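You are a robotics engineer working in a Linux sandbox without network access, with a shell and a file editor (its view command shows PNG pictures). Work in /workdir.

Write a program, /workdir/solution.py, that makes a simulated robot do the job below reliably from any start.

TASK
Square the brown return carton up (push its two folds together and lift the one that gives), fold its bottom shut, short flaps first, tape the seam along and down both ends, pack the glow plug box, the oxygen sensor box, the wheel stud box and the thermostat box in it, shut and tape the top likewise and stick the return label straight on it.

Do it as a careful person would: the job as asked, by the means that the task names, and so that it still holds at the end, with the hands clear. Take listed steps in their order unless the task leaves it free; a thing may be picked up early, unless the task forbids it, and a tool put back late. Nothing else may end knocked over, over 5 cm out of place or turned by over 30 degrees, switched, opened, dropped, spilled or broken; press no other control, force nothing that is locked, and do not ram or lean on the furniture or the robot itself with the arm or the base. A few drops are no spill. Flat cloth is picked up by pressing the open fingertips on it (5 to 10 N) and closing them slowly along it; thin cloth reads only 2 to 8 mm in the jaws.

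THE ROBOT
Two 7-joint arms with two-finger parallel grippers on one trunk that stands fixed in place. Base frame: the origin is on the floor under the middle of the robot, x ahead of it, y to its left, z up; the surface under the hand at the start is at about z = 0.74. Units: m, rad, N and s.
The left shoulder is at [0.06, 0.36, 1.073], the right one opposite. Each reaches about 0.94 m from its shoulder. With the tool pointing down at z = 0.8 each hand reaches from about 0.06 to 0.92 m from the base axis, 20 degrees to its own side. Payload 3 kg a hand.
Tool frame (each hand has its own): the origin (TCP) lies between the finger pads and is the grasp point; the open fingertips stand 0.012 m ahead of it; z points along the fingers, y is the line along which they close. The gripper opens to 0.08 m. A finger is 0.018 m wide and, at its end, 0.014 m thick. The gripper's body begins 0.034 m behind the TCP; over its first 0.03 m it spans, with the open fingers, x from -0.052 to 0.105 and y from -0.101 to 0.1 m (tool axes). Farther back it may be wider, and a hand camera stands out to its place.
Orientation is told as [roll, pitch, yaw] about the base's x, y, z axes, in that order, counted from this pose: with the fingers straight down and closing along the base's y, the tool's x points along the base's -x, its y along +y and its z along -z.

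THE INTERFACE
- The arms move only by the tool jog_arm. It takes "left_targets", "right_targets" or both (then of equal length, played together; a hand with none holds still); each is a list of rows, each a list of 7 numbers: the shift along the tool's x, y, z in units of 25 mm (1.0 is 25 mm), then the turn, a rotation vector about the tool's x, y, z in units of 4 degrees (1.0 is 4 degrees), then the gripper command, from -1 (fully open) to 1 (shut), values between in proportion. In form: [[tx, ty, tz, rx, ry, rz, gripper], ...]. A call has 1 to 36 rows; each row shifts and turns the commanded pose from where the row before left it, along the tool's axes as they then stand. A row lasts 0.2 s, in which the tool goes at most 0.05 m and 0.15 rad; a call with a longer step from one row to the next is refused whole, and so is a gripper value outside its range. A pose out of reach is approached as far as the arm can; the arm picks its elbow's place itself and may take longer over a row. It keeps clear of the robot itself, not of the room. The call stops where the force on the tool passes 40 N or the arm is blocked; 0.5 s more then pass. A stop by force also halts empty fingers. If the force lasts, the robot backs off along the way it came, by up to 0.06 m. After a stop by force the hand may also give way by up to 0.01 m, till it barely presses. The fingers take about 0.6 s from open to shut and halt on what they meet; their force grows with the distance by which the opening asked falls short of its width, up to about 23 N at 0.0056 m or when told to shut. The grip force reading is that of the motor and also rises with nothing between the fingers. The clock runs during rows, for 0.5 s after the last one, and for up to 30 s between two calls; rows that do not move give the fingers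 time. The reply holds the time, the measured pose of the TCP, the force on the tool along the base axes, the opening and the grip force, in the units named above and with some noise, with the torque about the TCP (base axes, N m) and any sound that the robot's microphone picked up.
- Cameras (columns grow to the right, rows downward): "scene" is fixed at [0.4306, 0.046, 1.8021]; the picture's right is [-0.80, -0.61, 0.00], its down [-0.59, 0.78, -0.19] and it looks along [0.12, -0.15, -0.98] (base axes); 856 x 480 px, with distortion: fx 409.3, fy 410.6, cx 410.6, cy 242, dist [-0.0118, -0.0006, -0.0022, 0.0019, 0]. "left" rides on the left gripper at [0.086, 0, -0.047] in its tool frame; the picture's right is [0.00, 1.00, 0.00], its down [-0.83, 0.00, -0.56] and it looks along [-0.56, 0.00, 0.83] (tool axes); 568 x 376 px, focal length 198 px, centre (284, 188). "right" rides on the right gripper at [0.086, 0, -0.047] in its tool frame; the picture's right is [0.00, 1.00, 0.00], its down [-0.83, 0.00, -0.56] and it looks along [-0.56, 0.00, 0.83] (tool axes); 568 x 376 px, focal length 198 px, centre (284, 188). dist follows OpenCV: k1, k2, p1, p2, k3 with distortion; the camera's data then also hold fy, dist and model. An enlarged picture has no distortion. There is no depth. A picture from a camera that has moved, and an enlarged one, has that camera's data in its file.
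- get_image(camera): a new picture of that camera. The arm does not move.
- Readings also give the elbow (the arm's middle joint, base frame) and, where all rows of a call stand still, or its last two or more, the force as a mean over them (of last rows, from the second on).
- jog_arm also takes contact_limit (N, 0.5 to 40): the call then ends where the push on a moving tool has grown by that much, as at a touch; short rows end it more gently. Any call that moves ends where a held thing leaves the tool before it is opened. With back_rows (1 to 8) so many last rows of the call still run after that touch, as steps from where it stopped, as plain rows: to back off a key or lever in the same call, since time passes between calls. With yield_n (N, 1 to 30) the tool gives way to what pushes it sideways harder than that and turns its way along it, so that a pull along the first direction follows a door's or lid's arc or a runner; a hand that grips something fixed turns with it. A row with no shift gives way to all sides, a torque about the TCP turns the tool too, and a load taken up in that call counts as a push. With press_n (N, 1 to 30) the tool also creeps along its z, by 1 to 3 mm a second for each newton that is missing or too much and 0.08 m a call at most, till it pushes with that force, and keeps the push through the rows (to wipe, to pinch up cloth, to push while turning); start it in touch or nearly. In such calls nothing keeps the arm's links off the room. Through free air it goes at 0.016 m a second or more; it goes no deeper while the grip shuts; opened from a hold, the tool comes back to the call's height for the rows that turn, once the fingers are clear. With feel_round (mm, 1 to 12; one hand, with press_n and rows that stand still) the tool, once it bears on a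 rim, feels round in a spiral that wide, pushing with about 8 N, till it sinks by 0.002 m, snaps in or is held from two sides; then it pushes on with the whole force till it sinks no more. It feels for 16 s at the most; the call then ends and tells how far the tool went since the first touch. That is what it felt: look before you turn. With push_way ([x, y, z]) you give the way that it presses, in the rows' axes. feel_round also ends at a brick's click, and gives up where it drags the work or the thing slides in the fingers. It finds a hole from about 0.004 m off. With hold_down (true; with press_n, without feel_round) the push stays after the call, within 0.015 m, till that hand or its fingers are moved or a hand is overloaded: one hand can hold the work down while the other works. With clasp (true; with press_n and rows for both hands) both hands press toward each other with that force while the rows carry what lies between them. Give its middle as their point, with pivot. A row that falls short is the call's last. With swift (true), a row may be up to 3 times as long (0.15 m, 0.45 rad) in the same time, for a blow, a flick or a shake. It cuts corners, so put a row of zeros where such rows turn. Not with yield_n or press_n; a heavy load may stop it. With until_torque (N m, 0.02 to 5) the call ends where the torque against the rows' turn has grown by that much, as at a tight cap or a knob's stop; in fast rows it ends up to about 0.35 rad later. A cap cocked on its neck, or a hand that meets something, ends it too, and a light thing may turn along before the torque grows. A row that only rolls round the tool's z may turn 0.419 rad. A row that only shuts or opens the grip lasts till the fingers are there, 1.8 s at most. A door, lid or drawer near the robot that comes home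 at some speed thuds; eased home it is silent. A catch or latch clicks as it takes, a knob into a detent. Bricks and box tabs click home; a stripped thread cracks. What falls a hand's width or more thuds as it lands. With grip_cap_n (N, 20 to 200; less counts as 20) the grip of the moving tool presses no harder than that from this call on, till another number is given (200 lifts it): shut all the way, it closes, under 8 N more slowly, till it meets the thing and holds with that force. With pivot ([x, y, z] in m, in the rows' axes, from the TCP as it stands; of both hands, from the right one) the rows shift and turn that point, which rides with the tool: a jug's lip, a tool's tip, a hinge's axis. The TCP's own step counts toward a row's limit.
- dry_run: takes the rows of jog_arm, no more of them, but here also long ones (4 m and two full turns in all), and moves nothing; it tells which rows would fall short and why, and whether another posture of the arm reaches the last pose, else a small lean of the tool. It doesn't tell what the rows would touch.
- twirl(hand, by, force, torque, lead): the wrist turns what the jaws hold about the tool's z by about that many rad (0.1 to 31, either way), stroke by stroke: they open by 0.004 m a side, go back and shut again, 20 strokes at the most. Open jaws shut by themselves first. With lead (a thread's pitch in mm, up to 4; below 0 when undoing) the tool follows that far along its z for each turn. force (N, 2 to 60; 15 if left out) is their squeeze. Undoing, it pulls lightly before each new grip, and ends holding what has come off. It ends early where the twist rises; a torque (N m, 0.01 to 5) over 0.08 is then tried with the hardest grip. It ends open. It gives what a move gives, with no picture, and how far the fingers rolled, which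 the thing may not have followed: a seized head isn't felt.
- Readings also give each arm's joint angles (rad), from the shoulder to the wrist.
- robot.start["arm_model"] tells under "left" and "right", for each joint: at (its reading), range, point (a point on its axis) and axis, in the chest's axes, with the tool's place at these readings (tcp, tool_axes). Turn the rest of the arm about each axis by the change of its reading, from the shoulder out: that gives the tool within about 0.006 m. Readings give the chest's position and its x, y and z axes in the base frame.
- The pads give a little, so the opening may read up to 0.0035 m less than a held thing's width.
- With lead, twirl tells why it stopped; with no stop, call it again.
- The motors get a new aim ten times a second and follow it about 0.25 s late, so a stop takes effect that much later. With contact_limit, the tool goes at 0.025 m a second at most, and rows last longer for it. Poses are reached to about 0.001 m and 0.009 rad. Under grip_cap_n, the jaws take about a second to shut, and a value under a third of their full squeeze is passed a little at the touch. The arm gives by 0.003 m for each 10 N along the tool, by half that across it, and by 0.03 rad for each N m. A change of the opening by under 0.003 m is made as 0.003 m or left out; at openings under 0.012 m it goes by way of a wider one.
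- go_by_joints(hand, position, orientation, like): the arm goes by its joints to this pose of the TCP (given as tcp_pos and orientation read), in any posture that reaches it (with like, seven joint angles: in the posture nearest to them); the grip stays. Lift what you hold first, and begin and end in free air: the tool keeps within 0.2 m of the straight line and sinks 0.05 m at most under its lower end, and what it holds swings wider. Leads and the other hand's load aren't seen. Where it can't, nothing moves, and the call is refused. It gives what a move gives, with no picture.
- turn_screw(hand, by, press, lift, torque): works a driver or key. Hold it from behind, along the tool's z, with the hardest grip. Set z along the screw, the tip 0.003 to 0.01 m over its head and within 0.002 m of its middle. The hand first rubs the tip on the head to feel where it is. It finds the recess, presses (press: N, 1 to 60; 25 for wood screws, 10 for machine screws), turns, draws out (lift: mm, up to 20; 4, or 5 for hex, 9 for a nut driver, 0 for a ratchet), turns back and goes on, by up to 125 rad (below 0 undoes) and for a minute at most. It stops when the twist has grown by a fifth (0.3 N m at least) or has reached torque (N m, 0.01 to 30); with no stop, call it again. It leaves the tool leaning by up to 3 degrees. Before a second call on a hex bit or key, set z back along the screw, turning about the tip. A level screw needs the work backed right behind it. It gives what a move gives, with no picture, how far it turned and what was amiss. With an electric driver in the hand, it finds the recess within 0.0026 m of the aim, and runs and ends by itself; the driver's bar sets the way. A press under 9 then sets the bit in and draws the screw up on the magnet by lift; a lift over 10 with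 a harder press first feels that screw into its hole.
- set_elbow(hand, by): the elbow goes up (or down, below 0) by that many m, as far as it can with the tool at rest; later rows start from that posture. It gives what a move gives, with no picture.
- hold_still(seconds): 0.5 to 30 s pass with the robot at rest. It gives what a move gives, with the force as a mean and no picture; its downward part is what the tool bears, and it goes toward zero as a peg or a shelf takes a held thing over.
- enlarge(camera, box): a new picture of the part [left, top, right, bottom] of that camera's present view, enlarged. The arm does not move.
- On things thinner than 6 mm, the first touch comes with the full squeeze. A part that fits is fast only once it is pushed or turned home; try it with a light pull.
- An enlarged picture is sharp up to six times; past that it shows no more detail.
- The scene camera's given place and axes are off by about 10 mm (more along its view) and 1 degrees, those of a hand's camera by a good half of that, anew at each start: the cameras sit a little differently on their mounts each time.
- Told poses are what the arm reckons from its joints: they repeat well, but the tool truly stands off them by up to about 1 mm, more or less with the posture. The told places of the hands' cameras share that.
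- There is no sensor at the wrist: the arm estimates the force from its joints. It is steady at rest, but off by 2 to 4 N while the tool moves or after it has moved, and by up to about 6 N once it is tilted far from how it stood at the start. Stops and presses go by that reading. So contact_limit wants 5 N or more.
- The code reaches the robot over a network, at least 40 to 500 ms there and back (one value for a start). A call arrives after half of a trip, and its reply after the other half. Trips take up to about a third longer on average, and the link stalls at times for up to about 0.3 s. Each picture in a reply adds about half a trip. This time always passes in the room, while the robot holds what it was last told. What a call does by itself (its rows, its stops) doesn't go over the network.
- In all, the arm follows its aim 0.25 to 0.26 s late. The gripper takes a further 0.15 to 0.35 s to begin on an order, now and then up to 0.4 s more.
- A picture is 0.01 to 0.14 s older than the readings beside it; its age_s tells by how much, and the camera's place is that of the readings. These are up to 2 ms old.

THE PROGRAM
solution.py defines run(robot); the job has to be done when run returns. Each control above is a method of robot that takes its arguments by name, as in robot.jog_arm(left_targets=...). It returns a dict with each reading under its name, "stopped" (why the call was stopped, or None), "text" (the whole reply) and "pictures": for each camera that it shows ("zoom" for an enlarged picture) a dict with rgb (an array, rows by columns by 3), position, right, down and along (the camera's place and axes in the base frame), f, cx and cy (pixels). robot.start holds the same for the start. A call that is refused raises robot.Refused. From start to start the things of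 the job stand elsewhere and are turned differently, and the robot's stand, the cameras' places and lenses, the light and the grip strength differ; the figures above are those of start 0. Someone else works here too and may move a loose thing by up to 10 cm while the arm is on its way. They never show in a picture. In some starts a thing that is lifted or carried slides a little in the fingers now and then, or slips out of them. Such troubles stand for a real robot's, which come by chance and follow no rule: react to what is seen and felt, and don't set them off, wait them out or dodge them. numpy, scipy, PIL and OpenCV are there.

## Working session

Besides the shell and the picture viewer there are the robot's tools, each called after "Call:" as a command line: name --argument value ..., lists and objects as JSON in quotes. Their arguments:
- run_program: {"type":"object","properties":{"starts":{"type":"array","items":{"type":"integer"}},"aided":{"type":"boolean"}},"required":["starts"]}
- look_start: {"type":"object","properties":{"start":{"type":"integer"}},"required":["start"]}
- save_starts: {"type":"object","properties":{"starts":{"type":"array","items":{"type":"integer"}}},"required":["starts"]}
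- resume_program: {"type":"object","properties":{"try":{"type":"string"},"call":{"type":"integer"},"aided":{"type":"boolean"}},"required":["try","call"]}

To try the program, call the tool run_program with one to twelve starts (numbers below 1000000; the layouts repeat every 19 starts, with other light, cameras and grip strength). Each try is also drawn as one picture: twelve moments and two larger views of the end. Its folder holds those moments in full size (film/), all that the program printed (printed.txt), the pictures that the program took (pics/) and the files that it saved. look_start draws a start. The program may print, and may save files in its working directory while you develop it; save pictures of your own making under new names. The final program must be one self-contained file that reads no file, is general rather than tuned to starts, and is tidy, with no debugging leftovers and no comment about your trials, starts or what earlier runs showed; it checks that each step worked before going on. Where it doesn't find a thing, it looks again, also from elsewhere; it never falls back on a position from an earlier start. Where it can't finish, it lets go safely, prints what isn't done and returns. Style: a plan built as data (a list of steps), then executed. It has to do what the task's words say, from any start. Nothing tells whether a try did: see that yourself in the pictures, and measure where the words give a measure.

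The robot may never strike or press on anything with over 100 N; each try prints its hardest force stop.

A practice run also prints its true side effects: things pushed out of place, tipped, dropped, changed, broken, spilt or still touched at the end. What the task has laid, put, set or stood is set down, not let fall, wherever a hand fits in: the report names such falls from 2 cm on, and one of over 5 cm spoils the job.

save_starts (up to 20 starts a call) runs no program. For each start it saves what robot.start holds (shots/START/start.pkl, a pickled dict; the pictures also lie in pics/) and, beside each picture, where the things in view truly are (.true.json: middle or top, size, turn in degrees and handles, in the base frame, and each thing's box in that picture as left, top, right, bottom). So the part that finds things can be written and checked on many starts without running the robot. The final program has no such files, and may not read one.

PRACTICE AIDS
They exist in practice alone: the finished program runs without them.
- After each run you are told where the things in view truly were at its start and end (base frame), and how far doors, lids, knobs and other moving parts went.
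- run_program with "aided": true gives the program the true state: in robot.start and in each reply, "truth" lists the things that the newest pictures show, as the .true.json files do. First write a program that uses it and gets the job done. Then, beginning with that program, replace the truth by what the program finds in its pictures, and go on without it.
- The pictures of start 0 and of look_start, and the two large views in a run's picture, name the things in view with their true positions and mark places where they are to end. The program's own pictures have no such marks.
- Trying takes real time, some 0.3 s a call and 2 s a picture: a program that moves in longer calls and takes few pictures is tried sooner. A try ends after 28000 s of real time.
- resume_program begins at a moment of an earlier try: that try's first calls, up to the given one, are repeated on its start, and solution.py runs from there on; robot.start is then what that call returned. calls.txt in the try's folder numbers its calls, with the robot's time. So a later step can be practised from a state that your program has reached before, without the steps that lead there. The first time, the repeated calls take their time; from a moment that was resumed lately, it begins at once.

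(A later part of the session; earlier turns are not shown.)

```bash
cd /workdir && cat src/b_1poses.py; cat src/c_9plan.py; cat off/lib.py | head -120
```

```text
# ---------------------------------------------------------------- the things and the hand poses for them

LENGTH, WIDTH, FLAP = 0.124, 0.089, 0.086
MIDDLE_TO_FLAP_END, MIDDLE_TO_SHUT = 0.136, 0.052
RIM = {'bottom': 0.1865, 'top': 0.103}
FLOOR, LID = 0.004, 0.106
SHIFT, LONG_PITCH = 0.10, -22
CARRYING = {'left': 0.26, 'right': 0.07}
BOXES = {'glow plug box': (0.100, 0.042, 0.028), 'oxygen sensor box': (0.090, 0.050, 0.045),
         'wheel stud box': (0.050, 0.060, 0.040), 'thermostat box': (0.056, 0.056, 0.050)}
LEFT_ROW, MIDDLE_ROW, RIGHT_ROW = (0.061, 30), (0.003, 0), (-0.062, -25)
Berth = namedtuple('Berth', 'pitch off_centre x rows')
BERTHS = {'glow plug box': Berth(22, 0.0, 0.008, (LEFT_ROW, RIGHT_ROW)),
          'oxygen sensor box': Berth(9, 0.0, -0.006, (RIGHT_ROW, LEFT_ROW, MIDDLE_ROW)),
          'wheel stud box': Berth(12, 0.014, -0.009, (MIDDLE_ROW, LEFT_ROW, RIGHT_ROW)),
          'thermostat box': Berth(22, -0.016, 0.029, (MIDDLE_ROW, LEFT_ROW, RIGHT_ROW))}
PUSHING = ((2, 0.015), (3, 0.015), (4, 0.015), (6, 0.012), (8, 0.009), (12, 0.006), (16, 0.004))
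LIFTING = ((22, 0.003), (30, 0.002), (40, 0.001), (50, 0), (60, 0), (70, 0), (80, 0), (88, 0, 0.01), (95, 0, 0.012))
GENTLE, FIRM, TAPE_FORCE = 20, 200, 9
ANY_GRASP = ((0, 0.0), (20, 0.0), (0, 0.01), (0, -0.01), (15, 0.0, 16), (15, 0.0, -16), (-20, 0.0), (35, 0.0))
SPLAY = {'short': dict(left=85, right=85), 'long': dict(left=100, right=78)}
GUN_PARTS = ((0.036, 0.009, (0.108, 0.066, 0.058)), (0.036, 0.009, (0.066, 0.108, 0.058)),
             (-0.088, -0.017, (0.13, 0.03, 0.045)), (0.115, -0.04, (0.08, 0.05, 0.056)))
ROLLER, HANDLE, ROLLER_RADIUS = np.array([0.1415, -0.0505, 0.0]), np.array([-0.050, -0.017, -0.002]), 0.012
HANDLE_END, ROLL, GUN_MIDDLE = np.array([-0.138, -0.017, -0.002]), np.array([0.036, 0.009, 0.0]), 0.029
CAMERA, SIGHT = np.array([0.086, 0.0, -0.047]), 22
PINNING = ((0.04, 0.05, -150), (0.06, 0.05, -150), (0.04, 0.04, -179), (0.065, 0.06, -179))
GUN_GRASP = upright(0, -20)
WAY_TO_ELBOW_OUT = [[-0.16, 0.02, -0.1, 2.16, 0.0, 0.97, -0.26], [-1.6, 0.07, 1.35, 2.16, -0.09, 0.97, -0.2], [-1.64, 1.12, 1.75, 2.07, -1.09, 1.51, 0.46]]
ELBOW_OUT_HEIGHT = 1.22


def sin(degrees):
    return np.sin(degrees * D)


def cos(degrees):
    return np.cos(degrees * D)


def edge_pose(blank, hand, y, z, lean):
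    """Shut fingers across the blank's length, their inner edge at (y, z), leaning outward."""
    R = upright(-90 * SIDE[hand], -lean)
    return blank.tips(np.array([0, y, z]) + R[:, 0] * 0.009, R, 0.0)


def sliding_pose(blank, hand, z, lean):
    """Shut fingers on the flat carton; to reach farther the left hand leans toward its shoulder."""
    if hand == 'left' and lean:
        return blank.tips([-0.03, 0.06, z + 0.009 * sin(lean)], upright(135, lean), 0.0)
    return blank.tips([0, -0.095 + 0.12 * SIDE[hand], z], upright(-90 * SIDE[hand], 2), 0.0)


def squaring_poses(blank, angle, squeeze=0.0, below=0.008):
    """Both hands at the folds when the end walls have risen by the angle."""
    shift = -SHIFT * np.clip((angle - 20) / 60, 0, 1)
    lean, z = np.interp(angle, [55, 75], [2, 8]), np.interp(angle, [55, 70], [0.0033, 0.007])
    block = np.array([0.040 * cos(lean) - 0.058 * sin(lean), z + 0.058 * cos(lean) + 0.040 * sin(lean)])
    give = max(0, block[0] + 0.004 / sin(angle) - (block[1] - 0.004) / np.tan(angle * D)) if angle > 30 else 0
    left = edge_pose(blank, 'left', 0.121 + give - squeeze + shift, z, lean)
    right = edge_pose(blank, 'right', -0.122 - 0.17 * cos(angle) - 0.002 * sin(angle) + squeeze + shift,
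                      0.004 + 0.17 * sin(angle) - below, np.interp(angle, [70, 95], [0, 10]))
    return left, right


def hook_pose(blank, angle, press):
    """The right hand on the risen fold: fingertips on the end wall, the gripper's body on the top wall."""
    lean = min(angle - 105, 20)
    rise = min(0.058 * cos(lean) - 0.022 * sin(lean), 0.058 * cos(lean) - 0.043 * sin(lean))
    z = 0.008 + 0.17 * sin(angle) - rise - press
    return edge_pose(blank, 'right', -0.12 - 0.004 / sin(angle) - (z - 0.004) / np.tan(angle * D) - SHIFT, z, -lean)


def clasp_pose(hand, off):
    """Fingertips on an end wall of the standing carton, or off it by so much, from the carton's middle."""
    side, lean = SIDE[hand], 86
    R = turn(EY * -35 * D) @ axes([0, -side * sin(lean), -cos(lean)], side * EX)
    return Pose([-0.055, side * (LENGTH + off), 0.015] - R[:, 2] * TIP, R, 0.03)


def pinch_pose(gap, back=0.0):
    """The left hand on the left short flap of the lying carton, or back from it by so much, from the carton's middle."""
    return Pose([-0.125 - back, LENGTH - 0.002, 0.012], upright(180, 70), gap)


def rolled_pose(carton, middle, roll, pose):
    """Where a pose on the carton gets to when the carton's middle is at that height and it has rolled away from the robot."""
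    R = turn(EY * roll * D)
    return carton.pose(UP * middle + R @ pose.p, R @ pose.R, pose.gap)


def flap_pose(carton, hand, kind, rim, angle, radius, lean, gap=OPEN, face=1, along=0.0, pitch=0.0):
    """The hand's inner finger on a flap at this angle (0 upright, 90 shut), on its outer face or (face -1) its inner."""
    side = SIDE[hand]
    out = side * EY if kind == 'short' else -side * EX
    hinge = out * (LENGTH - 0.002) + UP * (rim - 0.0035) if kind == 'short' else out * (WIDTH - 0.002) + UP * rim + EY * along
    up, normal = UP * cos(angle) - out * sin(angle), face * (out * cos(angle) + UP * sin(angle))
    across = out * cos(lean) - UP * sin(lean)
    R = axes(-UP * cos(lean) - out * sin(lean), across * (side if kind == 'short' else -1)) @ turn(EY * pitch * D)
    finger = hinge + up * radius + normal * (0.002 + 0.007 * abs(normal @ across) + 0.009 * abs(normal @ R[:, 0]))
    overhang = (FLAP - radius) * max(0.0, sin(-angle - lean)) * (face > 0)
    return carton.tips(finger + across * (gap / 2 + 0.007 + overhang), R, gap)


def folding_pose(carton, hand, kind, rim, angle, aside=-0.009, pitch=LONG_PITCH):
    """A hand that folds a flap in; it leans outward to get under one that is bent out."""
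    radius = np.interp(angle, [0, 90, 130], [0.057, 0.044, 0.036])
    stretch = np.interp(carton.o[0], [0.57, 0.65], [0, 1])
    under, over = (18, 29) if kind == 'short' else (27, 29 + 13 * stretch) if hand == 'left' else (12 - 9 * stretch, 29 - 13 * stretch)
    lean = np.interp(angle, [-30, 50], [under if rim == RIM['top'] else 5, over])
    return flap_pose(carton, hand, kind, rim, angle, radius, lean, np.interp(angle, [-30, 0], [0.0, OPEN]),
                     along=aside * SIDE[hand], pitch=pitch * (kind == 'long'))


def keeper_pose(carton, z, roll=0):
    """The left hand with its body across both short top flaps at that height, and its shut fingers between them."""
    return carton.pose([-0.056, 0, z - 0.034], turn(EX * -roll * D) @ upright(0, -3), 0.0)


def splay_pose(carton, hand, kind, angle):
    return flap_pose(carton, hand, kind, RIM['top'], angle, 0.062, np.interp(angle, [-50, 0], [0, 12]),
                     np.interp(angle, [-60, -20], [0.036, OPEN]), face=-1, along=-0.009 * SIDE[hand], pitch=LONG_PITCH * (kind == 'long'))


def towing_pose(carton, gap):
    """The right hand's fingers astride the right top flap, which is bent outward."""
    out = UP * cos(45) - EY * sin(45)
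    return carton.pose([0, 0.002 - LENGTH, RIM['top'] - 0.0035] + out * 0.07, axes(-out, EY), gap)


def seam_pose(carton, z, y=0.093, lean=35):
    """An open hand with one fingertip on each side of the seam, leaning to the left or, below 0, to the right."""
    return carton.tips([0, y, z + 0.009 * sin(abs(lean))], upright(90 if lean < 0 else -90, -abs(lean)), OPEN)


def pinning_way(carton, rim, x, y, yaw):
    """The left hand's way over the right arm and down onto the shut carton."""
    spots = (0, 0.5, 0.25, -90), (x, 0.16, 0.22, yaw), (x, y, 0.15, yaw), (x, y, 0.07, yaw)
    way = [within_reach('left', carton.tips([x, y, rim + z], upright(yaw), OPEN)) for x, y, z, yaw in spots]
    return way + [carton.tips([x, y, rim], upright(yaw), OPEN)]


def gun_pose(carton, y, z, tilt):
    """The right hand when the gun's roller is at (y, z) over the seam and its handle tilts to the left."""
    head, side = -(cos(tilt) * UP + sin(tilt) * EY), sin(tilt) * UP - cos(tilt) * EY
    G = np.column_stack([head, side, np.cross(head, side)])
    return carton.pose(np.array([0, y, z]) + G @ (HANDLE - ROLLER), G @ GUN_GRASP, 0.0)


def gun_grasp(gun):
    """The hold for work on a gun that lies hub up; the hand leans so that the handle's end bears on its camera."""
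    return gun.pose(HANDLE + UP * GUN_MIDDLE, GUN_GRASP, 0.056)


def grasps_across(gun, spot, across, back, gap):
    """The ways to take a gun, given by its middle and axes, at a spot or so far short of it, without the hand's body meeting the gun."""
    parts = [Block(Frame((x, y), 0), np.multiply(size, [1, 1, 0.5])) for x, y, size in GUN_PARTS]
    turns = [axes(across * across[2] - UP, side * across) @ turn(EY * pitch * D)
             for pitch in (0, 20, -20, 40, -40) for side in (1, -1) if abs(across[2]) < sin(35)]
    grasps = [Pose(gun.p + gun.R @ spot - R[:, 2] * back, R, gap) for R in turns]
    return [grasp for grasp in grasps if room_for((PALM @ grasp.R.T + grasp.p - gun.p) @ gun.R + UP * TABLE, parts) > 0.006]


def tipped_pose(gun, grasp, place, by):
    """The hand on the roll of a gun on edge when the gun, turned by so much, leans far enough to fall on the place with its hub up."""
    face, Q = gun.R[:, 2], turn(UP * by * D)
    level = face * [1, 1, 0] / np.hypot(*face[:2])
    R = Q @ turn(np.cross(level, UP) * (48 * D - np.arcsin(face[2])))
    return Pose(place.at(*ROLL[:2], 0.056) + Q @ level * 0.032 + R @ (grasp.p - gun.p - gun.R @ ROLL), R @ grasp.R, OPEN)


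def laying_pose(gun, yaw, angle):
    """The hand at the handle's end while the gun, its roller on the table, sinks to this angle on the way to lying there."""
    length, height = ROLLER[0] + ROLLER_RADIUS - HANDLE_END[0], HANDLE_END[2] + GUN_MIDDLE
    x = HANDLE_END[0] + length * (1 - cos(angle)) + height * sin(angle) + 0.04 * angle / 90
    return gun.pose([x, HANDLE_END[1], length * sin(angle) + height * cos(angle)], turn(EY * -0.4 * angle * D) @ upright(yaw))


def box_grasps(box, pitch, off_centre, roll=0):
    """The ways to take a box from above, with the opening to come in with."""
    length, width, height = box.size
    R = turn(EX * roll * D) @ upright(0, pitch)
    return [box.frame.shifted(0, 0, yaw).pose([-off_centre, 0, height - 0.001], R, min(OPEN, across + 0.02))
            for yaw, across in ((0, width), (90, length), (180, width), (270, length)) if across < 0.07]


def inside_pose(carton, x, y, z, pitch, roll=0.0, gap=None):
    """The left hand in the open carton, its camera on the far side; a positive roll raises its left end."""
    return carton.pose([x, y, z], turn(EX * roll * D) @ upright(180, pitch), gap)


def label_pose(label, x, z, gap, tilt=40):
    """Fingers that close in the upright plane of the label's length, their tips at (x, z)."""
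    return label.tips([x, 0, z], axes([cos(tilt), 0, -sin(tilt)], UP), gap)


def dab_pose(label, x, y, z, gap=0.0):
    """The right hand's fingertips on a spot of the label, leaning away from the hand that holds it."""
    return label.tips([x, y, z + 0.009 * sin(27)], upright(180, -27), gap)


def lookout_pose(hand, spot, height, yaw=0, steepest=15):
    """The open hand with its camera at that height and the spot well in view, from as nearly above as the arm reaches."""
    for pitch in range(steepest, -25, -5):
        R = upright(yaw, pitch)
        sight = R @ [-sin(SIGHT), 0, cos(SIGHT)]
        pose = Pose(spot + sight * (TABLE + height - spot[2]) / sight[2] - R @ CAMERA, R, OPEN)
        if reach_room(hand, pose) > 0.04:
            break
    return within_reach(hand, pose.moved(EX * max(0.0, 0.36 - pose.p[0])))


# ---------------------------------------------------------------- the plan

TRIES = 10
Step = namedtuple('Step', 'name action arguments result')
PLAN = [
    Step('check the cameras', calibrate, (), None),
    Step('find the things', survey, (), None),
    Step('choose where to work', lay_out_work, (), None),
    Step('square the carton up', square_up, (), 'tube'),
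    Step('stand it bottom up', stand_up, (MIDDLE_TO_FLAP_END,), 'bottom open'),
    Step('fold the short bottom flaps', fold_short_flaps, ('bottom', -25, 150, 10), 'bottom half shut'),
    Step('fold the long bottom flaps', fold_long_bottom_flaps, (), 'bottom folded'),
    Step('tape the bottom', tape, ('bottom',), 'bottom taped'),
    Step('lay the carton on its side', lay_down, (), 'on its side'),
    Step('stand it on its bottom', stand_up, (MIDDLE_TO_SHUT,), 'top open'),
    Step('open the top wide', splay_flaps, (), 'top wide open'),
    *(Step('pack the ' + name, pack, (name,), 'top wide open') for name in BOXES),
    Step('fold the short top flaps', fold_short_flaps, ('top', -58, 108, 1), 'top half shut'),
    Step('fold the far top flap', fold_far_top_flap, (), 'one flap left'),
    Step('fold the near top flap', fold_near_top_flap, (), 'top folded'),
    Step('tape the top', tape, ('top',), 'top taped'),
    Step('stick the label on', stick_label, (), 'top taped'),
]


def way_out(hand, pose):
    """Up from the work; a hand that lies flat first draws back along its fingers."""
    back = pose.backed(0.05 if pose.R[2, 2] > -cos(40) else 0.0)
    return [back, within_reach(hand, back.at_height(max(back.p[2] - TABLE, 0.33)))]


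def let_go(job):
    """Backs the hands out of the work, puts back what they still hold and parks them, the one on its own side first."""
    arms = job.arms
    arms.resync()
    carrying = [hand for hand in job.taken_from if arms.holds(hand)]
    ways = {hand: way_out(hand, arms.aim[hand]) for hand in SIDE if hand not in carrying}
    arms.move(**{hand: arms.aim[hand].opened(arms.gap(hand) + 0.025 if arms.holds(hand) else None) for hand in ways}, must=False)
    if not arms.move(**ways, step=0.02, must=False):
        for hand in 2 * list(ways):
            arms.move(**{hand: ways[hand][-1].moved(EY * 0.04 * SIDE[hand])}, step=0.02, must=False)
    for hand in carrying:
        set_down(job, hand, job.taken_from.pop(hand), max(arms.aim[hand].p[2] - TABLE, CARRYING[hand]))
    job.taken_from.clear()
    for hand in sorted(SIDE, key=lambda hand: -SIDE[hand] * arms.aim[hand].p[1]):
        arms.straighten(hand)
        park(job, hand)


def carry_out(job, step, before, failures):
    if failures:
        let_go(job)
    if job.gun_away and (failures < 4 or 'top taped' not in job.taped):
        fetch_gun(job)
    if not step.result:
        return step.action(job)
    if failures and before == 'flat':
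        locate_blank(job)
    elif failures:
        see_carton(job, before, step.result)
    make_room(job)
    if job.state == before or step.action in (tape, fold_short_flaps, splay_flaps):
        job.arms.straighten(*SIDE)
        step.action(job, *step.arguments)
        see_carton(job, *({before, step.result} - {'flat'}))
    if job.state != step.result:
        raise Trouble('the carton is as it was')


def attempt(job, step):
    before = job.state
    for failures in range(TRIES):
        try:
            carry_out(job, step, before, failures)
            return True
        except (Trouble, job.robot.Refused) as trouble:
            print(f'{step.name}: {trouble}')
            log('TROUBLE', trouble)
            tired(job, step, trouble)
            snap(job, f'trouble{job.robot.n}', (job.carton or Frame((0.6, -0.1), 0)).at(0, 0, 0.1), 0.7, show=('carton', 'box', 'gun'))
    return False


def run(robot):
    job = Job(robot)
    for number, step in enumerate(PLAN):
        if not attempt(job, step):
            print('Not done: ' + '; '.join(step.name for step in PLAN[number:]))
            try:
                let_go(job)
            except (Trouble, robot.Refused) as trouble:
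                print(f'The hands are not parked: {trouble}')
            return
    print('Not done: put the tape gun back' if job.gun_away else 'The carton is packed, taped and labelled.')
import sys, glob, numpy as np
src=''.join(open(f).read()+'\n' for f in ['/workdir/src/a_core.py']+sorted(glob.glob('/workdir/src/b_*.py'))+sorted(glob.glob('/workdir/src/c_*.py')))
keep=log=say=check=check_carton=mark=snap=lambda *a,**k: None
exec(compile(src,'src','exec'))
sys.path.insert(0,'/workdir/dev')
import aik
np.set_printoptions(precision=2,suppress=True,linewidth=200)
def options(hand,pose,n=36):
    Q,m=aik.solve(hand,pose.p,pose.R,n); k=(Q[:,1]>=0)&(Q[:,9]>0.95); return np.c_[Q[k][:,:10],m[k]]
def best(hand,poses):
    return aik.best_path(hand,[(p.p,p.R) for p in poses])
MIR=np.diag([1.,-1,1])
def asright(hand,pose): return (pose.p,pose.R) if hand=='right' else (MIR@pose.p,MIR@pose.R@MIR)
def options(hand,pose,n=36):
    Q,m=aik.solve('right',*asright(hand,pose),n); k=(Q[:,1]>=0)&(Q[:,9]>0.95); return np.c_[Q[k][:,:10],m[k]]
def best(hand,poses): return aik.best_path('right',[asright(hand,p) for p in poses])
def top(hand,pose):
    o=options(hand,pose,120)
    if not len(o): return None
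    return o[np.argmax(np.minimum(o[:,-1],0.5)*0.3+o[:,9])]
import pickle
_M=pickle.load(open('/workdir/shots/0/start.pkl','rb'))['arm_model']
def fk(hand,q,pts=False):
    m=_M[hand]; R=np.eye(3); t=np.zeros(3); P=[]
    for a,p,at,qq in zip(m['axis'],m['point'],m['at'],q):
        a=R@a; p=R@p+t; P.append(p+[0,0,1.073]); Q=turn(a/np.linalg.norm(a)*(qq-at)); R=Q@R; t=Q@(t-p)+p
    po=Pose(R@m['tcp']+t+[0,0,1.073],R@Rotation.from_matrix(np.array(m['tool_axes']).T).as_matrix())
    return (po,np.array(P)) if pts else po
def load(f):
    d=pickle.load(open(f,'rb')); d['pic']['rgb']=cv2.imdecode(d['pic']['rgb'],1); return d
def pics(run): return [load(f) for f in sorted(glob.glob(f'/workdir/runs/{run}*/p0*.pkl'))]
def mont(ims,cols,w,h=None,name='a'):
    h=h or w; out=[]
    for im in ims:
        if im.ndim==2: im=np.dstack([im]*3)
        s=min(w/im.shape[1],h/im.shape[0]); r=cv2.resize(im,(int(im.shape[1]*s),int(im.shape[0]*s)),interpolation=cv2.INTER_AREA); t=np.zeros((h,w,3),'u1'); t[:r.shape[0],:r.shape[1]]=r; out.append(t)
    while len(out)%cols: out.append(out[0]*0)
    cv2.imwrite(f'/workdir/view/{name}.png',np.vstack([np.hstack(out[i:i+cols]) for i in range(0,len(out),cols)])[:,:,::-1])
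def tcp(d,hand): return Pose(d[hand+'_tcp_pos'],Rotation.from_euler('xyz',d[hand+'_orientation']).as_matrix()@DOWN)
def views(run):
    C=pickle.load(open(glob.glob(f'/workdir/runs/{run}*/cal.pkl')[0],'rb')); P=pics(run)
    for d in P: d['view']=View(d['pic'],C[d['kw']['camera']])
    return P
class J: pass
def jobat(run,n):
    fs=sorted((int(f.split('job')[-1][:-4]),f) for f in glob.glob(f'/workdir/runs/{run}/job*.pkl')); f=[f for k,f in fs if k<=n][-1]
    j=Job.__new__(Job)
    for k,v in pickle.load(open(f,'rb')).items(): setattr(j,k,eval(v))
    return j
def viewat(run,n):
    d=load(f'/workdir/runs/{run}/p{n:04d}.pkl'); j=jobat(run,n); return View(d['pic'],*j.cameras[d['kw']['camera']]),j,d
def outline(view,parts,col=(0,255,0),im=None):
    im=view.rgb.copy() if im is None else im
    for p in parts: cv2.polylines(im,[cv2.convexHull(np.int32(view.pixels(p)*16))],True,col,1,cv2.LINE_AA,4)
    return im
def segs(hand,q):
    po,P=fk(hand,q,True); z=po.R[:,2]
    return {'upper':(P[0],P[2]),'elbow':(P[2],P[3]),'fore':(P[3],P[4]),'wrist':(P[4],po.p-z*0.207),'j7':(po.p-z*0.25,po.p-z*0.1),'palm':(po.p-z*0.06+po.R[:,1]*0.08,po.p-z*0.06-po.R[:,1]*0.08),'cam':(po.p-z*0.065,po.p-z*0.065+po.R[:,0]*0.09)}
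def segd(a,b):
    t=np.linspace(0,1,25)[:,None]; A=a[0]+(a[1]-a[0])*t; B=b[0]+(b[1]-b[0])*t
    return np.linalg.norm(A[:,None]-B[None],axis=2).min()
def nearest(ql,qr,n=4):
    L,R=segs('left',ql),segs('right',qr)
    return sorted((round(segd(a,b),3),i,j) for i,a in L.items() for j,b in R.items())[:n]
import json
def truth(s):
    T={}
    for f in glob.glob(f'/workdir/shots/{s}/pics/*.true.json'):
        j=json.load(open(f)); j=j if isinstance(j,list) else j.get('things') or j.get('truth')
        for t in j: T[t['name']]=t
    return T
```

```bash
cd /workdir && cat dev/A; W=260 dev/A 220 688 14 8; echo; W=260 dev/A 233 674 10 5; cat src/t7.py src/tid.py; cat off/k1.py | head -40
```

```text
#!/bin/bash
# A run call before after : log lines around a call number
f=$(ls -d /workdir/runs/*_start$1 | tail -1)/log.txt
n=$(awk -v c=$2 '{ if (match($0,/^#[0-9]+/)) { v=substr($0,2,RLENGTH-1)+0; if (v>=c) {print NR; exit} } }' $f)
echo "--- $1"; sed -n "$((n-${3:-4}>0?n-${3:-4}:1)),$((n+${4:-4}))p" $f | grep -v "^TROUBLE a" | sed 's/, /,/g' | cut -c1-${W:-210}
--- 220
#590 t=1036 beside | r e=[0,0,0] F=[0,0,-4] g=21.9/24 @@ [-1.9,1.5,1.1,2.1,-2.3,-0.3,-1.7]
  wall d=7.5 F=5.9 True
  seam z=-3.6 F=9.2 True  seam z=-3.6 F=8.5 True  seam z=-3.7 F=9.0 True
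  seam z=-3.3 F=13.0 True  seam z=-2.1 F=9.0 True  seam z=-2.1 F=10.0 True
#624   !dry_run left hand would fall short: row 3,4,5,6 (row 3: the arm would meet the other arm; short by 0.053 m and 0.0 rad; another posture of the arm reaches the last pose)
#625   !dry_run left hand would fall short: row 3 (row 3: the arm would meet the other arm; short by 0.008 m and 0.0 rad; another posture of the arm reaches the last pose)
#626   !dry_run left hand would fall short: row 3,4,5,6 (row 3: the arm would meet the other arm; short by 0.068 m and 0.0 rad; another posture of the arm reaches the last pose)
#635 t=1103 hold | l e=[1,-1,6] F=[-4,4,12] g=79.7 @@ [0.4,1.0,0.6,1.3,-0.6,1.0,-2.0]
  wall d=7.5 F=5.7 True
  took [1 1 1 1 1 1 1 1 1 1]
#651   !jog_arm heard: snap
#658 t=1148 set down | r e=[2,-2,1] F=[0,0,1] g=21.9/24 @@ [-1.6,1.4,1.2,2.1,-1.5,0.8,-0.2]
#670   top taped: [-6.  8.] 3 skew 1 err [3. 1.] 0.1 | btf=90 ftf=90 ltf=90 lw=90 rtf=90 fits ['0.967','*0.965','0.934','*0.964']
== 19 stick the label on RESUME 675 t=1177.4
#688   !jog_arm left hand out of reach,approached as far as the arm can: row 2 (row 2: joint 6 at its end (1 is at the shoulder); short by 0.018 m and 0.0 rad)
#690   S trouble688 btf=90 carton=[84,-1,52]/-84/90 ftf=90 ltf=90 lw=90 rtf=90
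#705   top taped: [-6.  8.] 3 skew 1 err [2. 1.] 0.2 | btf=90 ftf=90 ltf=90 lw=90 rtf=90 fits ['*0.962']
#718   !jog_arm left hand out of reach,approached as far as the arm can: row 2 (row 2: joint 6 at its end (1 is at the shoulder); short by 0.017 m and 0.0 rad)
#720   S trouble718 btf=90 carton=[84,-1,52]/-84/90 ftf=90 ltf=90 lw=90 rtf=90
#735   top taped: [-6.  8.] 3 skew 1 err [3. 1.] 0.1 | btf=90 ftf=90 ltf=90 lw=90 rtf=90 fits ['*0.963']
#748   !jog_arm left hand out of reach,approached as far as the arm can: row 2 (row 2: joint 6 at its end (1 is at the shoulder); short by 0.016 m and 0.0 rad)

--- 233
  wall d=5.0 F=6.6 True
  seam z=-0.5 F=9.3 True  seam z=-0.4 F=9.1 True  seam z=-0.4 F=7.6 True
  seam z=0.3 F=9.2 True  seam z=0.4 F=10.8 True  seam z=0.9 F=9.5 True
#624 t=1235 hold | l e=[2,1,7] F=[-3,2,8] g=79.6 @@ [0.4,0.9,0.5,1.4,-0.5,1.0,-1.5]
  wall d=0.0 F=3.8 True
  took [1 1 1 1 1 1 1 1 1 1]
#637   !jog_arm heard: snap
#644 t=1280 set down | r e=[0,-1,1] F=[0,0,-2] g=22.0/33 @@ [-1.5,1.4,1.2,1.8,-1.6,0.8,0.2]
#656   top taped: [-12.   6.] 0 skew 3 err [ 3. -3.] 0.2 | btf=90 ftf=90 ltf=90 lw=88 rtf=90 fits ['0.969','*0.965','0.945','*0.971']
== 19 stick the label on RESUME 661 t=1311.2
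#674   !jog_arm left hand out of reach,approached as far as the arm can: row 4 (row 4: joint 6 at its end (1 is at the shoulder); short by 0.015 m and 0.0 rad)
#676   S trouble674 btf=90 carton=[85,3,52]/-83/90 ftf=90 ltf=90 lw=88 rtf=90
#691   top taped: [-12.   5.] 0 skew 3 err [ 3. -4.] 0.4 | btf=90 ftf=90 ltf=90 lw=88 rtf=90 fits ['*0.966']
#704   !jog_arm left hand out of reach,approached as far as the arm can: row 4 (row 4: joint 6 at its end (1 is at the shoulder); short by 0.015 m and 0.0 rad)
GEO = [((0.565,-0.2,3),(-0.07,-0.36,-10)), ((0.565,-0.2,8),(-0.05,-0.36,5)), ((0.49,-0.24,4),(-0.1,-0.34,-20)), ((0.53,-0.22,4),(-0.09,-0.31,-5)), ((0.57,-0.21,10),(-0.08,-0.42,-30)), ((0.53,-0.22,4),(-0.1,-0.33,30)), ((0.63,-0.16,8),(0.1,-0.47,0))]
def Q(job): return str(np.round(job.arms.joints('right')[[1,4,5,6]], 1).tolist()).replace(' ', '')
def script(job):
    arms = job.arms; wall = LENGTH + ROLLER_RADIUS; sid = start_id(job); rim = RIM['top']; top = rim + ROLLER_RADIUS
    def onward(c): return [gun_pose(c, *s) for s in ((-wall, rim - 0.042, -50), (-wall - 0.004, rim + 0.002, -50), (-wall, top + 0.012, -25), (-0.116, top + 0.012, 10))]
    v = [1, 8, 10].index(sid); log('variant', v)
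    park(job, 'left')
    for (x, y, yaw), (gx, gy, gyaw) in GEO:
        c = Frame((x, y), yaw); g = Frame(c.at(gx, gy), gyaw).shifted(*-HANDLE[:2])
        turn_elbow_out(job)
        bring(job, right=lookout_pose('right', g.at(-0.02, 0), 0.27, g.yaw, 0)); qa = Q(job); z = arms.now['right_elbow'][2]
        arms.now = job.robot.set_elbow(hand='right', by=min(-0.01, (1.25, 1.18, 1.11)[v] - z)); qb = Q(job)
        home = gun_grasp(g).raised(0.018)
        arms.move(right=[home.raised(0.075), home.raised(0.05)]); arms.move(right=home.raised(0.022), step=0.006, contact_limit=10); q0 = Q(job)
        aside = home.moved(c.R @ [0, min(0, -0.44 - c.local(home.p)[1]), 0.035])
        way = arc('right', aside, gun_pose(c, -0.256, 0.05, 8), 0); pre = gun_pose(c, -wall - 0.04, rim - 0.03, -50)
        ok = arms.move(right=way, step=0.03, swing=0.14, must=False); q1 = Q(job)
        ok = ok and arms.move(right=pre, step=0.02, swing=0.07, must=False); q2 = Q(job)
        log(qa, round(z, 2), qb, q0, q1, q2, int(ok and arms.move(right=onward(c), step=0.02, swing=0.1, must=False)))
        arms.move(right=gun_pose(c, -0.2, 0.2, 0), must=False)
IDS = {0: (0.4306, 0.046), 1: (0.4748, 0.2234), 2: (0.2494, 0.2952), 3: (0.0142, 0.4328), 4: (0.2901, -0.0374), 5: (0.356, -0.0436), 6: (0.2742, 0.1583), 7: (0.139, 0.1573), 8: (0.5834, -0.3735), 9: (0.2205, 0.3118), 10: (0.506, -0.0597), 11: (0.1852, -0.0632), 12: (0.391, 0.097), 13: (0.5066, -0.2815), 14: (0.423, 0.1032), 15: (0.275, 0.0082), 16: (0.5302, 0.1412), 17: (0.2817, 0.143), 18: (0.4383, -0.0606)}
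def start_id(job): p = job.robot.start["pictures"]["scene"]["position"][:2]; return min(IDS, key=lambda s: np.abs(np.subtract(IDS[s], p)).sum())
exec(open('/workdir/off/lib.py').read())
import re, os, collections
def jobs(step):
    out={}
    for d in sorted(glob.glob('/workdir/runs/09[5-9]_*')+glob.glob('/workdir/runs/1*_*')):
        if not os.path.exists(d+'/log.txt'): continue
        m=re.search(r'== %d .*RESUME (\d+)'%step,open(d+'/log.txt').read())
        if m:
            j=jobat(os.path.basename(d),int(m.group(1))); j.name=os.path.basename(d); j.gun_away=False; j.taped=set()
            out[int(d.split('start')[1])%19]=j
    return out
def stable(kind,xy,yaw):
    R={'up':np.eye(3),'down':turn(EX*np.pi),'A':turn(EY*-22*D)@turn(EX*-np.pi/2),'B':turn(EY*-6.5*D)@turn(EX*np.pi/2),'C':turn(EY*52*D)@turn(EX*-np.pi/2)}[kind]
    R=turn(UP*yaw*D)@R; P=np.vstack([GUN_POINTS,GUN_BACK[1][1]])@R.T
    return Pose([xy[0],xy[1],TABLE-P[:,2].min()],R)
if __name__=='__main__':
    for k in ('up','down','A','B','C'): print(k, stable(k,(0,0),0).p[2]-TABLE)
    for step in (7,18):
        J=jobs(step); print(step,len(J))
    for l,j in sorted(jobs(7).items()): print(l,j.name,'front %.2f end %.2f'%(j.front,j.ends['right']),j.carton.o[:2],round(j.carton.yaw),'gun',j.carton.local(j.gun.o)[:2],round(j.gun.yaw), 'poster', j.poster and j.carton.local(j.poster.frame.at(-0.1,-0.21))[:2])
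```

```bash
cd /workdir && cat src/c_1survey.py; cat src/z_dev.py
```

```text
# ---------------------------------------------------------------- looking round

CALIBRATION = {'left': ((0.55, 0.25, 0.45, 40, 12), (0.45, 0.35, 0.45, -5, 0), (0.55, 0.2, 0.45, -45, 12), (0.55, 0.14, 0.35, -15, 25), (0.52, 0.2, 0.45, 0, 15)),
               'right': ((0.55, -0.5, 0.45, -30, 12), (0.45, -0.6, 0.45, 15, 0), (0.55, -0.45, 0.45, 50, 12), (0.55, -0.36, 0.35, 20, 25), (0.52, -0.5, 0.45, 0, 15))}
CARTON_VIEWS = ((0.56, 0, 5), (0.5, 65, -15), (0.56, -35, 10), (0.5, 35, -10))
SEARCH = {'left': ((0.13, 0), (0.25, -35), (-0.08, 0), (0.05, 30), (-0.25, -20)), 'right': ((-0.25, 0), (-0.55, 0), (-0.7, 25), (-0.4, -30), (0.0, 20))}


class Job:
    """The robot and what is known about the things so far."""

    def __init__(self, robot):
        self.robot, self.arms = robot, Arms(robot)
        self.cameras, self.ends = {}, {}
        self.front = self.poster = self.label = self.gun = None
        self.blank = self.blank_goal = self.station = self.lying_place = self.carton = None
        self.state, self.gun_away, self.label_laid = 'flat', False, False
        self.boxes, self.taken_from, self.taped = {}, {}, set()

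    def fixtures(self):
        """What has to stay where it is."""
        blocks = [Block(self.label.shifted(0.026, 0), (0.12, 0.118, FEEDER_HEIGHT)), Block(self.label, (0.114, 0.076, FEEDER_HEIGHT))]
        blocks += [Block(self.gun.shifted(x, y), size) for x, y, size in GUN_PARTS if not self.gun_away]
        return blocks + [self.poster] * bool(self.poster)

    def things(self, *but):
        return self.fixtures() + [box for name, box in self.boxes.items() if name not in but]


def bring(job, height=0.36, **goals):
    away = {hand: goal for hand, goal in goals.items() if np.linalg.norm(job.arms.aim[hand].p - goal.p) > 0.003}
    if away:
        job.arms.travel(height, **away)


def park(job, *hands):
    bring(job, **{hand: PARK[hand] for hand in hands or SIDE})


def look(job, hand):
    return View(job.robot.get_image(camera=hand)['pictures'][hand], *job.cameras[hand])


def look_at(job, hand, *lookout):
    """A picture of a spot with one hand, the other being out of its way."""
    park(job, *(other for other in SIDE if other != hand))
    bring(job, **{hand: lookout_pose(hand, *lookout)})
    return look(job, hand)


def close_up(job, hand, view, spot, reach):
    """An enlarged picture of the part of a view that lies about a spot."""
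    middle, half = view.pixels(spot), view.focal * reach / ((spot - view.eye) @ view.R[:, 2])
    box = np.clip([middle - half, middle + half], 0, view.size)
    part = View(job.robot.enlarge(camera=hand, box=[int(v) for v in box.ravel()])['pictures']['zoom'], *job.cameras[hand])
    points = grid(spot, EX, EY, reach, reach / 20)
    shared = view.shows(points) & part.shows(points)
    part.table = view.table * (part.sample(points)[shared].sum() + 1) / (view.sample(points)[shared].sum() + 1)
    return part


def calibrate(job):
    """Takes pictures from several sides, to learn how the cameras sit on the hands and where the table's edges are."""
    arms, shots, fronts = job.arms, {hand: [] for hand in SIDE}, []
    for places in zip(*CALIBRATION.values()):
        arms.travel(0.33, **{hand: Pose([x, y, TABLE + z], upright(yaw, pitch), OPEN) for hand, (x, y, z, yaw, pitch) in zip(SIDE, places)})
        for hand in SIDE:
            shots[hand].append((job.robot.get_image(camera=hand)['pictures'][hand], arms.pose(hand).opened(OPEN)))
    for hand, side in SIDE.items():
        correction, agreeing = camera_correction(shots[hand])
        log(hand, agreeing, end=' ')
        if agreeing < 25:
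            raise Trouble(f'the pictures of the {hand} camera do not fit together')
        view = View(shots[hand][-1][0], correction)
        view.table = table_colour(view)
        job.cameras[hand] = correction, view.table
        front, job.ends[hand] = find_table(view, side)
        fronts.append(front)
    job.front = float(np.mean(fronts))


def locate(job, name, hand, last, spots, find, reach):
    """Looks for a thing where it last was, and then from several places over the table."""
    lookouts = [(np.array([job.front + 0.22, y, TABLE]), 0.52, yaw) for y, yaw in SEARCH[hand]]
    for lookout in lookouts if last is None else [(last, 0.32 + reach / 2), *lookouts]:
        view = look_at(job, hand, *lookout)
        for spot in sorted(spots(view), key=lambda spot: np.linalg.norm(spot - lookout[0])):
            found = find(close_up(job, hand, view, spot, reach), spot)
            if found:
                check(job, name, found, lookout[1:] if len(lookout) > 2 and last is not None else '')
                return found
    raise Trouble(f'the {name} is nowhere to be seen')


def locate_box(job, name):
    """Finds a box on the table, or strikes it off the list if it is in the carton."""
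    if job.state == 'top wide open':
        park(job, 'right')
        bring(job, 0.25, left=inside_pose(job.carton, -0.05, 0, 0.25, 25, gap=OPEN))
        if shows_inside(look(job, 'left'), job.carton, name):
            check(job, name, job.carton, 'packed')
            del job.boxes[name]
            return
    last = job.boxes[name].frame.o if name in job.boxes else None
    job.boxes[name] = locate(job, name, 'left', last, lambda view: spots_of(view, 0.04, 0.0007, 0.009, box_colour(name)),
                             lambda view, spot: find_box(view, name, spot), 0.1)


def locate_label(job):
    job.label = locate(job, 'return label', 'left', job.label and job.label.at(0, 0, FEEDER_HEIGHT),
                       lambda view: spots_of(view, FEEDER_HEIGHT, 0.005, 0.012, paper), find_label_on_feeder, 0.12)


def locate_gun(job):
    job.gun = locate(job, 'tape gun', 'right', job.gun and job.gun.o, hub_spots, find_gun, 0.22)


def locate_blank(job):
    job.blank = locate(job, 'flat carton', 'right', job.blank and job.blank.at(0, -0.085),
                       lambda view: spots_of(view, 0.01, 0.05, 0.2, bare_board), find_blank, 0.26)


def survey(job):
    locate_label(job)
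    for name in BOXES:
        locate_box(job, name)
    job.poster = find_poster(look_at(job, 'right', np.array([job.front + 0.35, job.ends['left'] - 0.63, TABLE]), 0.52, 0, 5), job.front)
    locate_blank(job)
    locate_gun(job)


def agree(one, other, period=360, play=1.0):
    return np.linalg.norm(one.o - other.o) < 0.008 * play and abs(wrap(one.yaw - other.yaw, period)) < 7 * play


def see_carton(job, *states):
    """Finds the carton, in whichever of the states fits best, and looks anew for boxes that are no longer where they were."""
    totals, places = dict.fromkeys(states, 0.0), {}
    for height, yaw, steepest in CARTON_VIEWS:
        bring(job, right=lookout_pose('right', job.carton.at(0, 0, 0.15), height, job.carton.yaw + yaw, steepest),
              left=lookout_pose('left', np.array([job.front + 0.2, 0.24, TABLE]), 0.5) if job.boxes else PARK['left'])
        view = look(job, 'right')
        for state in totals:
            carton, share, skew, angles = find_carton(view, job.carton, *STATES[state], job.things())
            check_carton(job, state, carton, share, skew, angles)
            totals[state] += share
            if share > 0.9 and abs(skew) < 0.014:
                places.setdefault(state, carton)
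        best, *others = sorted(totals, key=totals.get, reverse=True)
        if best in places and all(totals[best] > totals[other] + 0.012 for other in others):
            job.carton, job.state = places[best], best
            check_carton(job, best)
            return notice_changes(job)
    raise Trouble('the carton does not have the shape that it should')


def notice_changes(job):
    view = look(job, 'left') if job.boxes else None
    for name, box in list(job.boxes.items()):
        seen = find_box(view, name, box.frame.o, least=0.7)
        if view.shows(box.corners()).all() and not (seen and agree(seen.frame, box.frame, 90, 1.6)):
            log('changed', name)
            locate_box(job, name)
    park(job)




# ---------------------------------------------------------------- DEV
import pickle, traceback
ARM_MODEL = {'left': {'axis': [[0.0, 0.0, -1.0], [0.2298, 0.9732, 0.0], [0.0344, -0.0081, -0.9994], [0.309, 0.9511, 0.0029], [-0.8424, 0.2722, 0.4651], [0.3071, 0.9517, -0.0007], [0.0015, 0.0003, 1.0]], 'point': [[0.06, 0.36, 0.0], [0.06, 0.36, 0.0], [0.0491, 0.3626, 0.3158], [0.1275, 0.3371, 0.3187], [0.4874, 0.2205, 0.2132], [0.4874, 0.2205, 0.2132], [0.571, 0.1934, 0.106]], 'at': [0.23178, -0.03543, 0.08238, 2.08986, 0.00419, 1.08839, 0.31398], 'tcp': [0.5709, 0.1934, 0.006], 'tool_axes': [[-1.0, -0.0018, 0.0015], [-0.0018, 1.0, -0.0003], [-0.0015, -0.0003, -1.0]]}, 'right': {'axis': [[0.0, 0.0, 1.0], [-0.0637, 0.998, 0.0], [-0.1539, -0.0098, 0.988], [-0.1337, 0.991, -0.011], [0.8572, 0.1101, -0.5032], [-0.1268, 0.9919, 0.001], [-0.0025, 0.0007, -1.0]], 'point': [[0.06, -0.36, 0.0], [0.06, -0.36, 0.0], [0.0114, -0.3631, 0.3122], [0.0921, -0.3521, 0.3249], [0.4623, -0.3035, 0.203], [0.4623, -0.3035, 0.203], [0.5493, -0.2922, 0.0958]], 'at': [0.0637, -0.15481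, 0.07121, 2.25252, 0.01379, 1.04598, 0.12689], 'tcp': [0.5491, -0.2922, -0.0042], 'tool_axes': [[-1.0, -0.0002, 0.0025], [-0.0002, 1.0, 0.0007], [-0.0025, 0.0007, -1.0]]}}
KEEP = True
def log(*a, **k):
    with open('log.txt', 'a') as f: print(*a, file=f, **k)
class Spy:
    """Counts calls, logs moves."""
    def __init__(s, robot): s._r = robot; s.n = 0; s.Refused = robot.Refused; s.start = dict(robot.start); s.start.setdefault('arm_model', ARM_MODEL); s.truth = {}; s.k = 0; s.read = {}; s.tag = ''; s.note(robot.start)
    def note(s, o):
        for t in o.get('truth') or []:
            n = t['name'].replace('brown return ', ''); old = s.truth.get(n); s.truth[n] = t
            if old and 'centre' in t and (n == 'carton' and not s.tag.startswith(('square', 'stand', 'lay')) or 'carton' not in n) and not any(0.001 < r.get(h+'_finger_gap', 0) and r[h+'_gripper_force'] > 8 for h in SIDE for r in (o, s.read)) and 'label' not in s.tag and np.linalg.norm(np.subtract(t['centre'], old['centre'])) > 0.012 and not ('box' in n and t['centre'][1] < -0.06):
                log(f'#{s.n}   MOVED', n, np.int32(np.subtract(t['centre'], old['centre'])*1000), round(t['yaw']-old['yaw']))
    def __getattr__(s, name):
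        def call(**kw):
            try: o = getattr(s._r, name)(**kw)
            except s.Refused as e: log('   REFUSED', name, str(e)[:200]); raise
            s.n += 1; s.note(o); s.last = o
            if 'left_tcp_pos' in o: s.read = o
            if name in ('get_image', 'enlarge') and KEEP:
                d = {k: v for k, v in {**s.read, **o}.items() if k != 'pictures'}; (p,) = o['pictures'].values(); d['pic'] = dict(p, rgb=cv2.imencode('.png', p['rgb'])[1]); d['kw'] = kw; d['all'] = dict(s.truth); d['tag'] = s.tag
                pickle.dump(d, open(f'p{s.n:04d}.pkl', 'wb'))
            extra = [l for l in o['text'].split('\n') if l and not l.startswith(('t:', 'left_', 'right_', 'chest', 'stops so', 'left joints allow', 'right joints allow', 'every row', 'heard: rip'))]
            if extra and name not in ('get_image', 'enlarge', 'set_elbow'): log(f'#{s.n}   !{name}', ' | '.join(x.split('; the commanded')[0].replace('the force on the tool', 'F').replace('(the readings are from after the stop)', '') for x in extra)[:200])
            return o
        return call
def say(job, tag, hands=('left', 'right')):
    A = job.arms; s = f'#{job.robot.n} t={A.now["t"]:.0f} {tag}'
    for h in hands:
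        e = (A.pose(h).p-A.aim[h].p)*1000
        s += f' | {h[0]} e={np.round(e).astype(int).tolist()} F={np.round(A.force(h)).astype(int).tolist()} g={A.gap(h)*1000:.1f}' + (f'/{A.now[h+"_gripper_force"]:.0f}' if 0.001 < A.gap(h) < 0.07 else '')
    log(s.replace(', ', ','), '@@', *[np.round(A.now[h+'_joint angles'], 1).tolist() for h in hands])
def snap(job, name=None, at=None, size=0.5, cam='scene', show=('carton',)):
    R = job.robot
    o = R.get_image(camera=cam); p = o['pictures'][cam]; T = o.get('truth') or []
    if at is not None and name:
        d = at-p['position']; z = d@p['along']; u, v = p['cx']+p['f']*(d@p['right'])/z, p['cy']+p['f']*(d@p['down'])/z; half = p['f']*size/2/z; H, W = p['rgb'].shape[:2]
        p = R.enlarge(camera=cam, box=[int(x) for x in (max(0, u-half*W/H), max(0, v-half), min(W, u+half*W/H), min(H, v+half))])['pictures']['zoom']
    if name: cv2.imwrite(name+'.png', p['rgb'][:, :, ::-1] if cam == 'scene' else p['rgb'][::-1, ::-1, ::-1])
    s = []
    for t in T:
        n = t['name']
        if not any(w in n for w in show) or 'feeder' in n or ('inside' in n and 'inside' not in show): continue
        if 'now' in t:
            if abs(t['now']) > 2.5 and not n.endswith(('back wall', 'right wall')): s.append(''.join(w[0] for w in n.split()[3:])+'=%.0f' % t['now'])
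        else:
            c = np.array(t.get('centre') or t['top']); c = job.carton.local(c) if getattr(job, 'carton', None) else c
            if c[1] < 0.2 or 'box' not in n or 'all' in show: s.append(f"{n.replace('brown return ', '').replace('carton in', 'in').split()[0]}={np.round(c*1000).astype(int).tolist()}/{t['yaw']:.0f}/{t.get('tilt', '')}")
    log(f'#{R.n}   S', name or '', ' '.join(sorted(s)).replace(', ', ','))
def keep(job, hand, tag):
    R = job.robot; t = R.tag; R.tag = tag; R.get_image(camera=hand); R.tag = t; p = job.arms.pose(hand)
    for n, t in R.truth.items():
        if n in BOXES or 'gun' in n:
            d = (np.array(t['centre'])-p.p) @ p.R*1000
            if np.linalg.norm(d) < 70:
                if tag == 'grasp': R.rel = d
                elif np.abs(d-R.rel).max() > 4: log(f'#{R.n}   SLID', n, np.round(d-R.rel), 'tilt', t.get('tilt'))
def mark(job): log('RESUME', job.robot.n, 't=%.1f' % job.arms.now['t']); pickle.dump({k: plain(v) for k, v in vars(job).items() if k not in ('robot', 'arms', 'overview')}, open(f'job{job.robot.n}.pkl', 'wb'))
def plain(v):
    if isinstance(v, Frame): return f'Frame({v.o[:2].tolist()}, {float(v.yaw)})'
    if isinstance(v, Block): return f'Block({plain(v.frame)}, {v.size.tolist()}, {v.lean})'
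    if isinstance(v, Pose): return f'Pose({v.p.tolist()}, np.array({v.R.tolist()}), {v.gap})'
    if isinstance(v, np.ndarray): return f'np.array({v.tolist()})'
    if isinstance(v, tuple): return '(' + ''.join(plain(x) + ', ' for x in v) + ')'
    if isinstance(v, np.floating): return repr(float(v))
    if isinstance(v, dict): return '{' + ', '.join(f'{k!r}: {plain(x)}' for k, x in v.items()) + '}'
    return repr(v)
def check(job, name, found, note):
    t = job.robot.truth.get({'tape gun': 'red tape gun', 'flat carton': 'carton'}.get(name, name)); f = getattr(found, 'frame', found)
    s = f'#{job.robot.n}   see {name} {note or ""}'
    if f is None: return log(s, 'NONE')
    if isinstance(f, Pose): return log(s, 'from home', np.int32(job.gun.local(f.p)*1000), 'yaw %.0f tilt %.0f' % (np.arctan2(f.R[1, 0], f.R[0, 0])/D, np.arccos(f.R[2, 2])/D), t and ('err', np.int32((f.p-t['centre'])*1000).tolist(), t['tilt']))
    if note == 'packed': return log(s, t and (np.round(f.local(np.array(t['centre']))*1000), round(wrap(t['yaw']-f.yaw, 90)), t.get('tilt')))
    if name in BOXES and tuple(found.size) != BOXES[name]: s += ' FACE'
    if t:
        e = (f.o[:2]-t['centre'][:2])*1000; dy = wrap(f.yaw-t['yaw'], 90)
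        if note == 'packed': s += f" z={(t['centre'][2]-TABLE)*1000:.0f} tilt={t.get('tilt', '')}"
        if np.abs(e).max() > 3 or abs(dy) > 3 or note == 'packed' or 'FACE' in s: log(s, 'err', np.round(e), round(dy))
    elif note == 'packed' or 'FACE' in s: log(s)
def check_carton(job, state, carton=None, share=0, skew=0, angles=0):
    T = job.robot.truth; M = job.robot.__dict__.setdefault('fits', [])
    if carton is None:
        log([s for st, s, _ in M if st == state][0], 'fits', [('*' if st == state else '') + '%.3f' % sh for st, _, sh in M]); M.clear(); return
    s = f'#{job.robot.n}   {state}: {np.round(job.station.local(carton.o)[:2]*1000)} {carton.yaw-job.station.yaw:.0f} skew {skew*1000:.0f}'
    t = T.get('carton inside')
    if t:
        s += f" err {np.round((carton.o[:2]-(t.get('centre') or t['top'])[:2])*1000)} {wrap(carton.yaw-t['yaw'], 90):.1f} | "
        s += ' '.join(''.join(w[0] for w in n.split()[1:])+'=%.0f' % t['now'] for n, t in sorted(T.items()) if 'now' in t and abs(t['now']) > 2.5 and not n.endswith(('back wall', 'right wall')) and not ('top' in state and 'bottom' in n))
    M.append((state, s, share))
def tired(job, step, trouble):
    M = job.robot.__dict__.setdefault('fits', [])
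    if M: log('  fits', [(st, round(sh, 3)) for st, _, sh in M], M[0][1]); M.clear()
    key = step.name, str(trouble)[:22]; job.robot.seen = getattr(job.robot, '__dict__').get('seen', []) + [key]
    if job.robot.seen.count(key) >= 4 and 'left the tool' not in str(trouble): raise RuntimeError('TIRED')
_print = print
def print(*a, **k):
    if 'file' in k or a[0].startswith(('Not', 'The')): _print(*a, **k)
STATE = None
def run(robot):
    job = Job(Spy(robot))
    if STATE:
        for k, v in STATE.items(): setattr(job, k, eval(v))
    try: script(job)
    except Exception: log(traceback.format_exc()[-500:]); snap(job, 'fail', (job.carton or Frame((0.6, -0.1), 0)).at(0, 0, 0.1), 0.7, show=('carton', 'box', 'gun'))
    log('END', job.robot.n, 't=%.0f' % job.arms.now['t'])
def steps(job, first=0, last=99):
    for k, step in list(enumerate(PLAN))[first:last]:
        log('==', k, step.name, end=' '); mark(job); job.robot.tag = step.name
        if not attempt(job, step): let_go(job); raise Trouble('GAVE UP')
MISHAPS = []
def mishap(job, k, way=None):
    key = (job.state.split()[0], k); arms = job.arms
    if MISHAPS and MISHAPS[0] == key:
        MISHAPS.pop(0); rng = np.random.default_rng(job.robot.n); hand = 'right'
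        if way: arms.move(right=way[:rng.integers(2, 6)], step=0.03, swing=0.14)
        if k in BOXES:
            hand = 'left'; x, y = [(0.115, 0.165), (0.115, 0.165), (-0.1, 0.185), (0.0, 0.215)][rng.integers(4)]
            if job.carton.at(x, y)[0] < job.front + 0.06: x, y = 0, 0.215
            arms.travel(0.24, left=inside_pose(job.carton, x, y, 0.23, 20))
        arms.move(**{hand: arms.aim[hand].opened(OPEN)}); arms.wait(1); raise Trouble('INJECTED %s %s: the held thing left the tool' % key)
```

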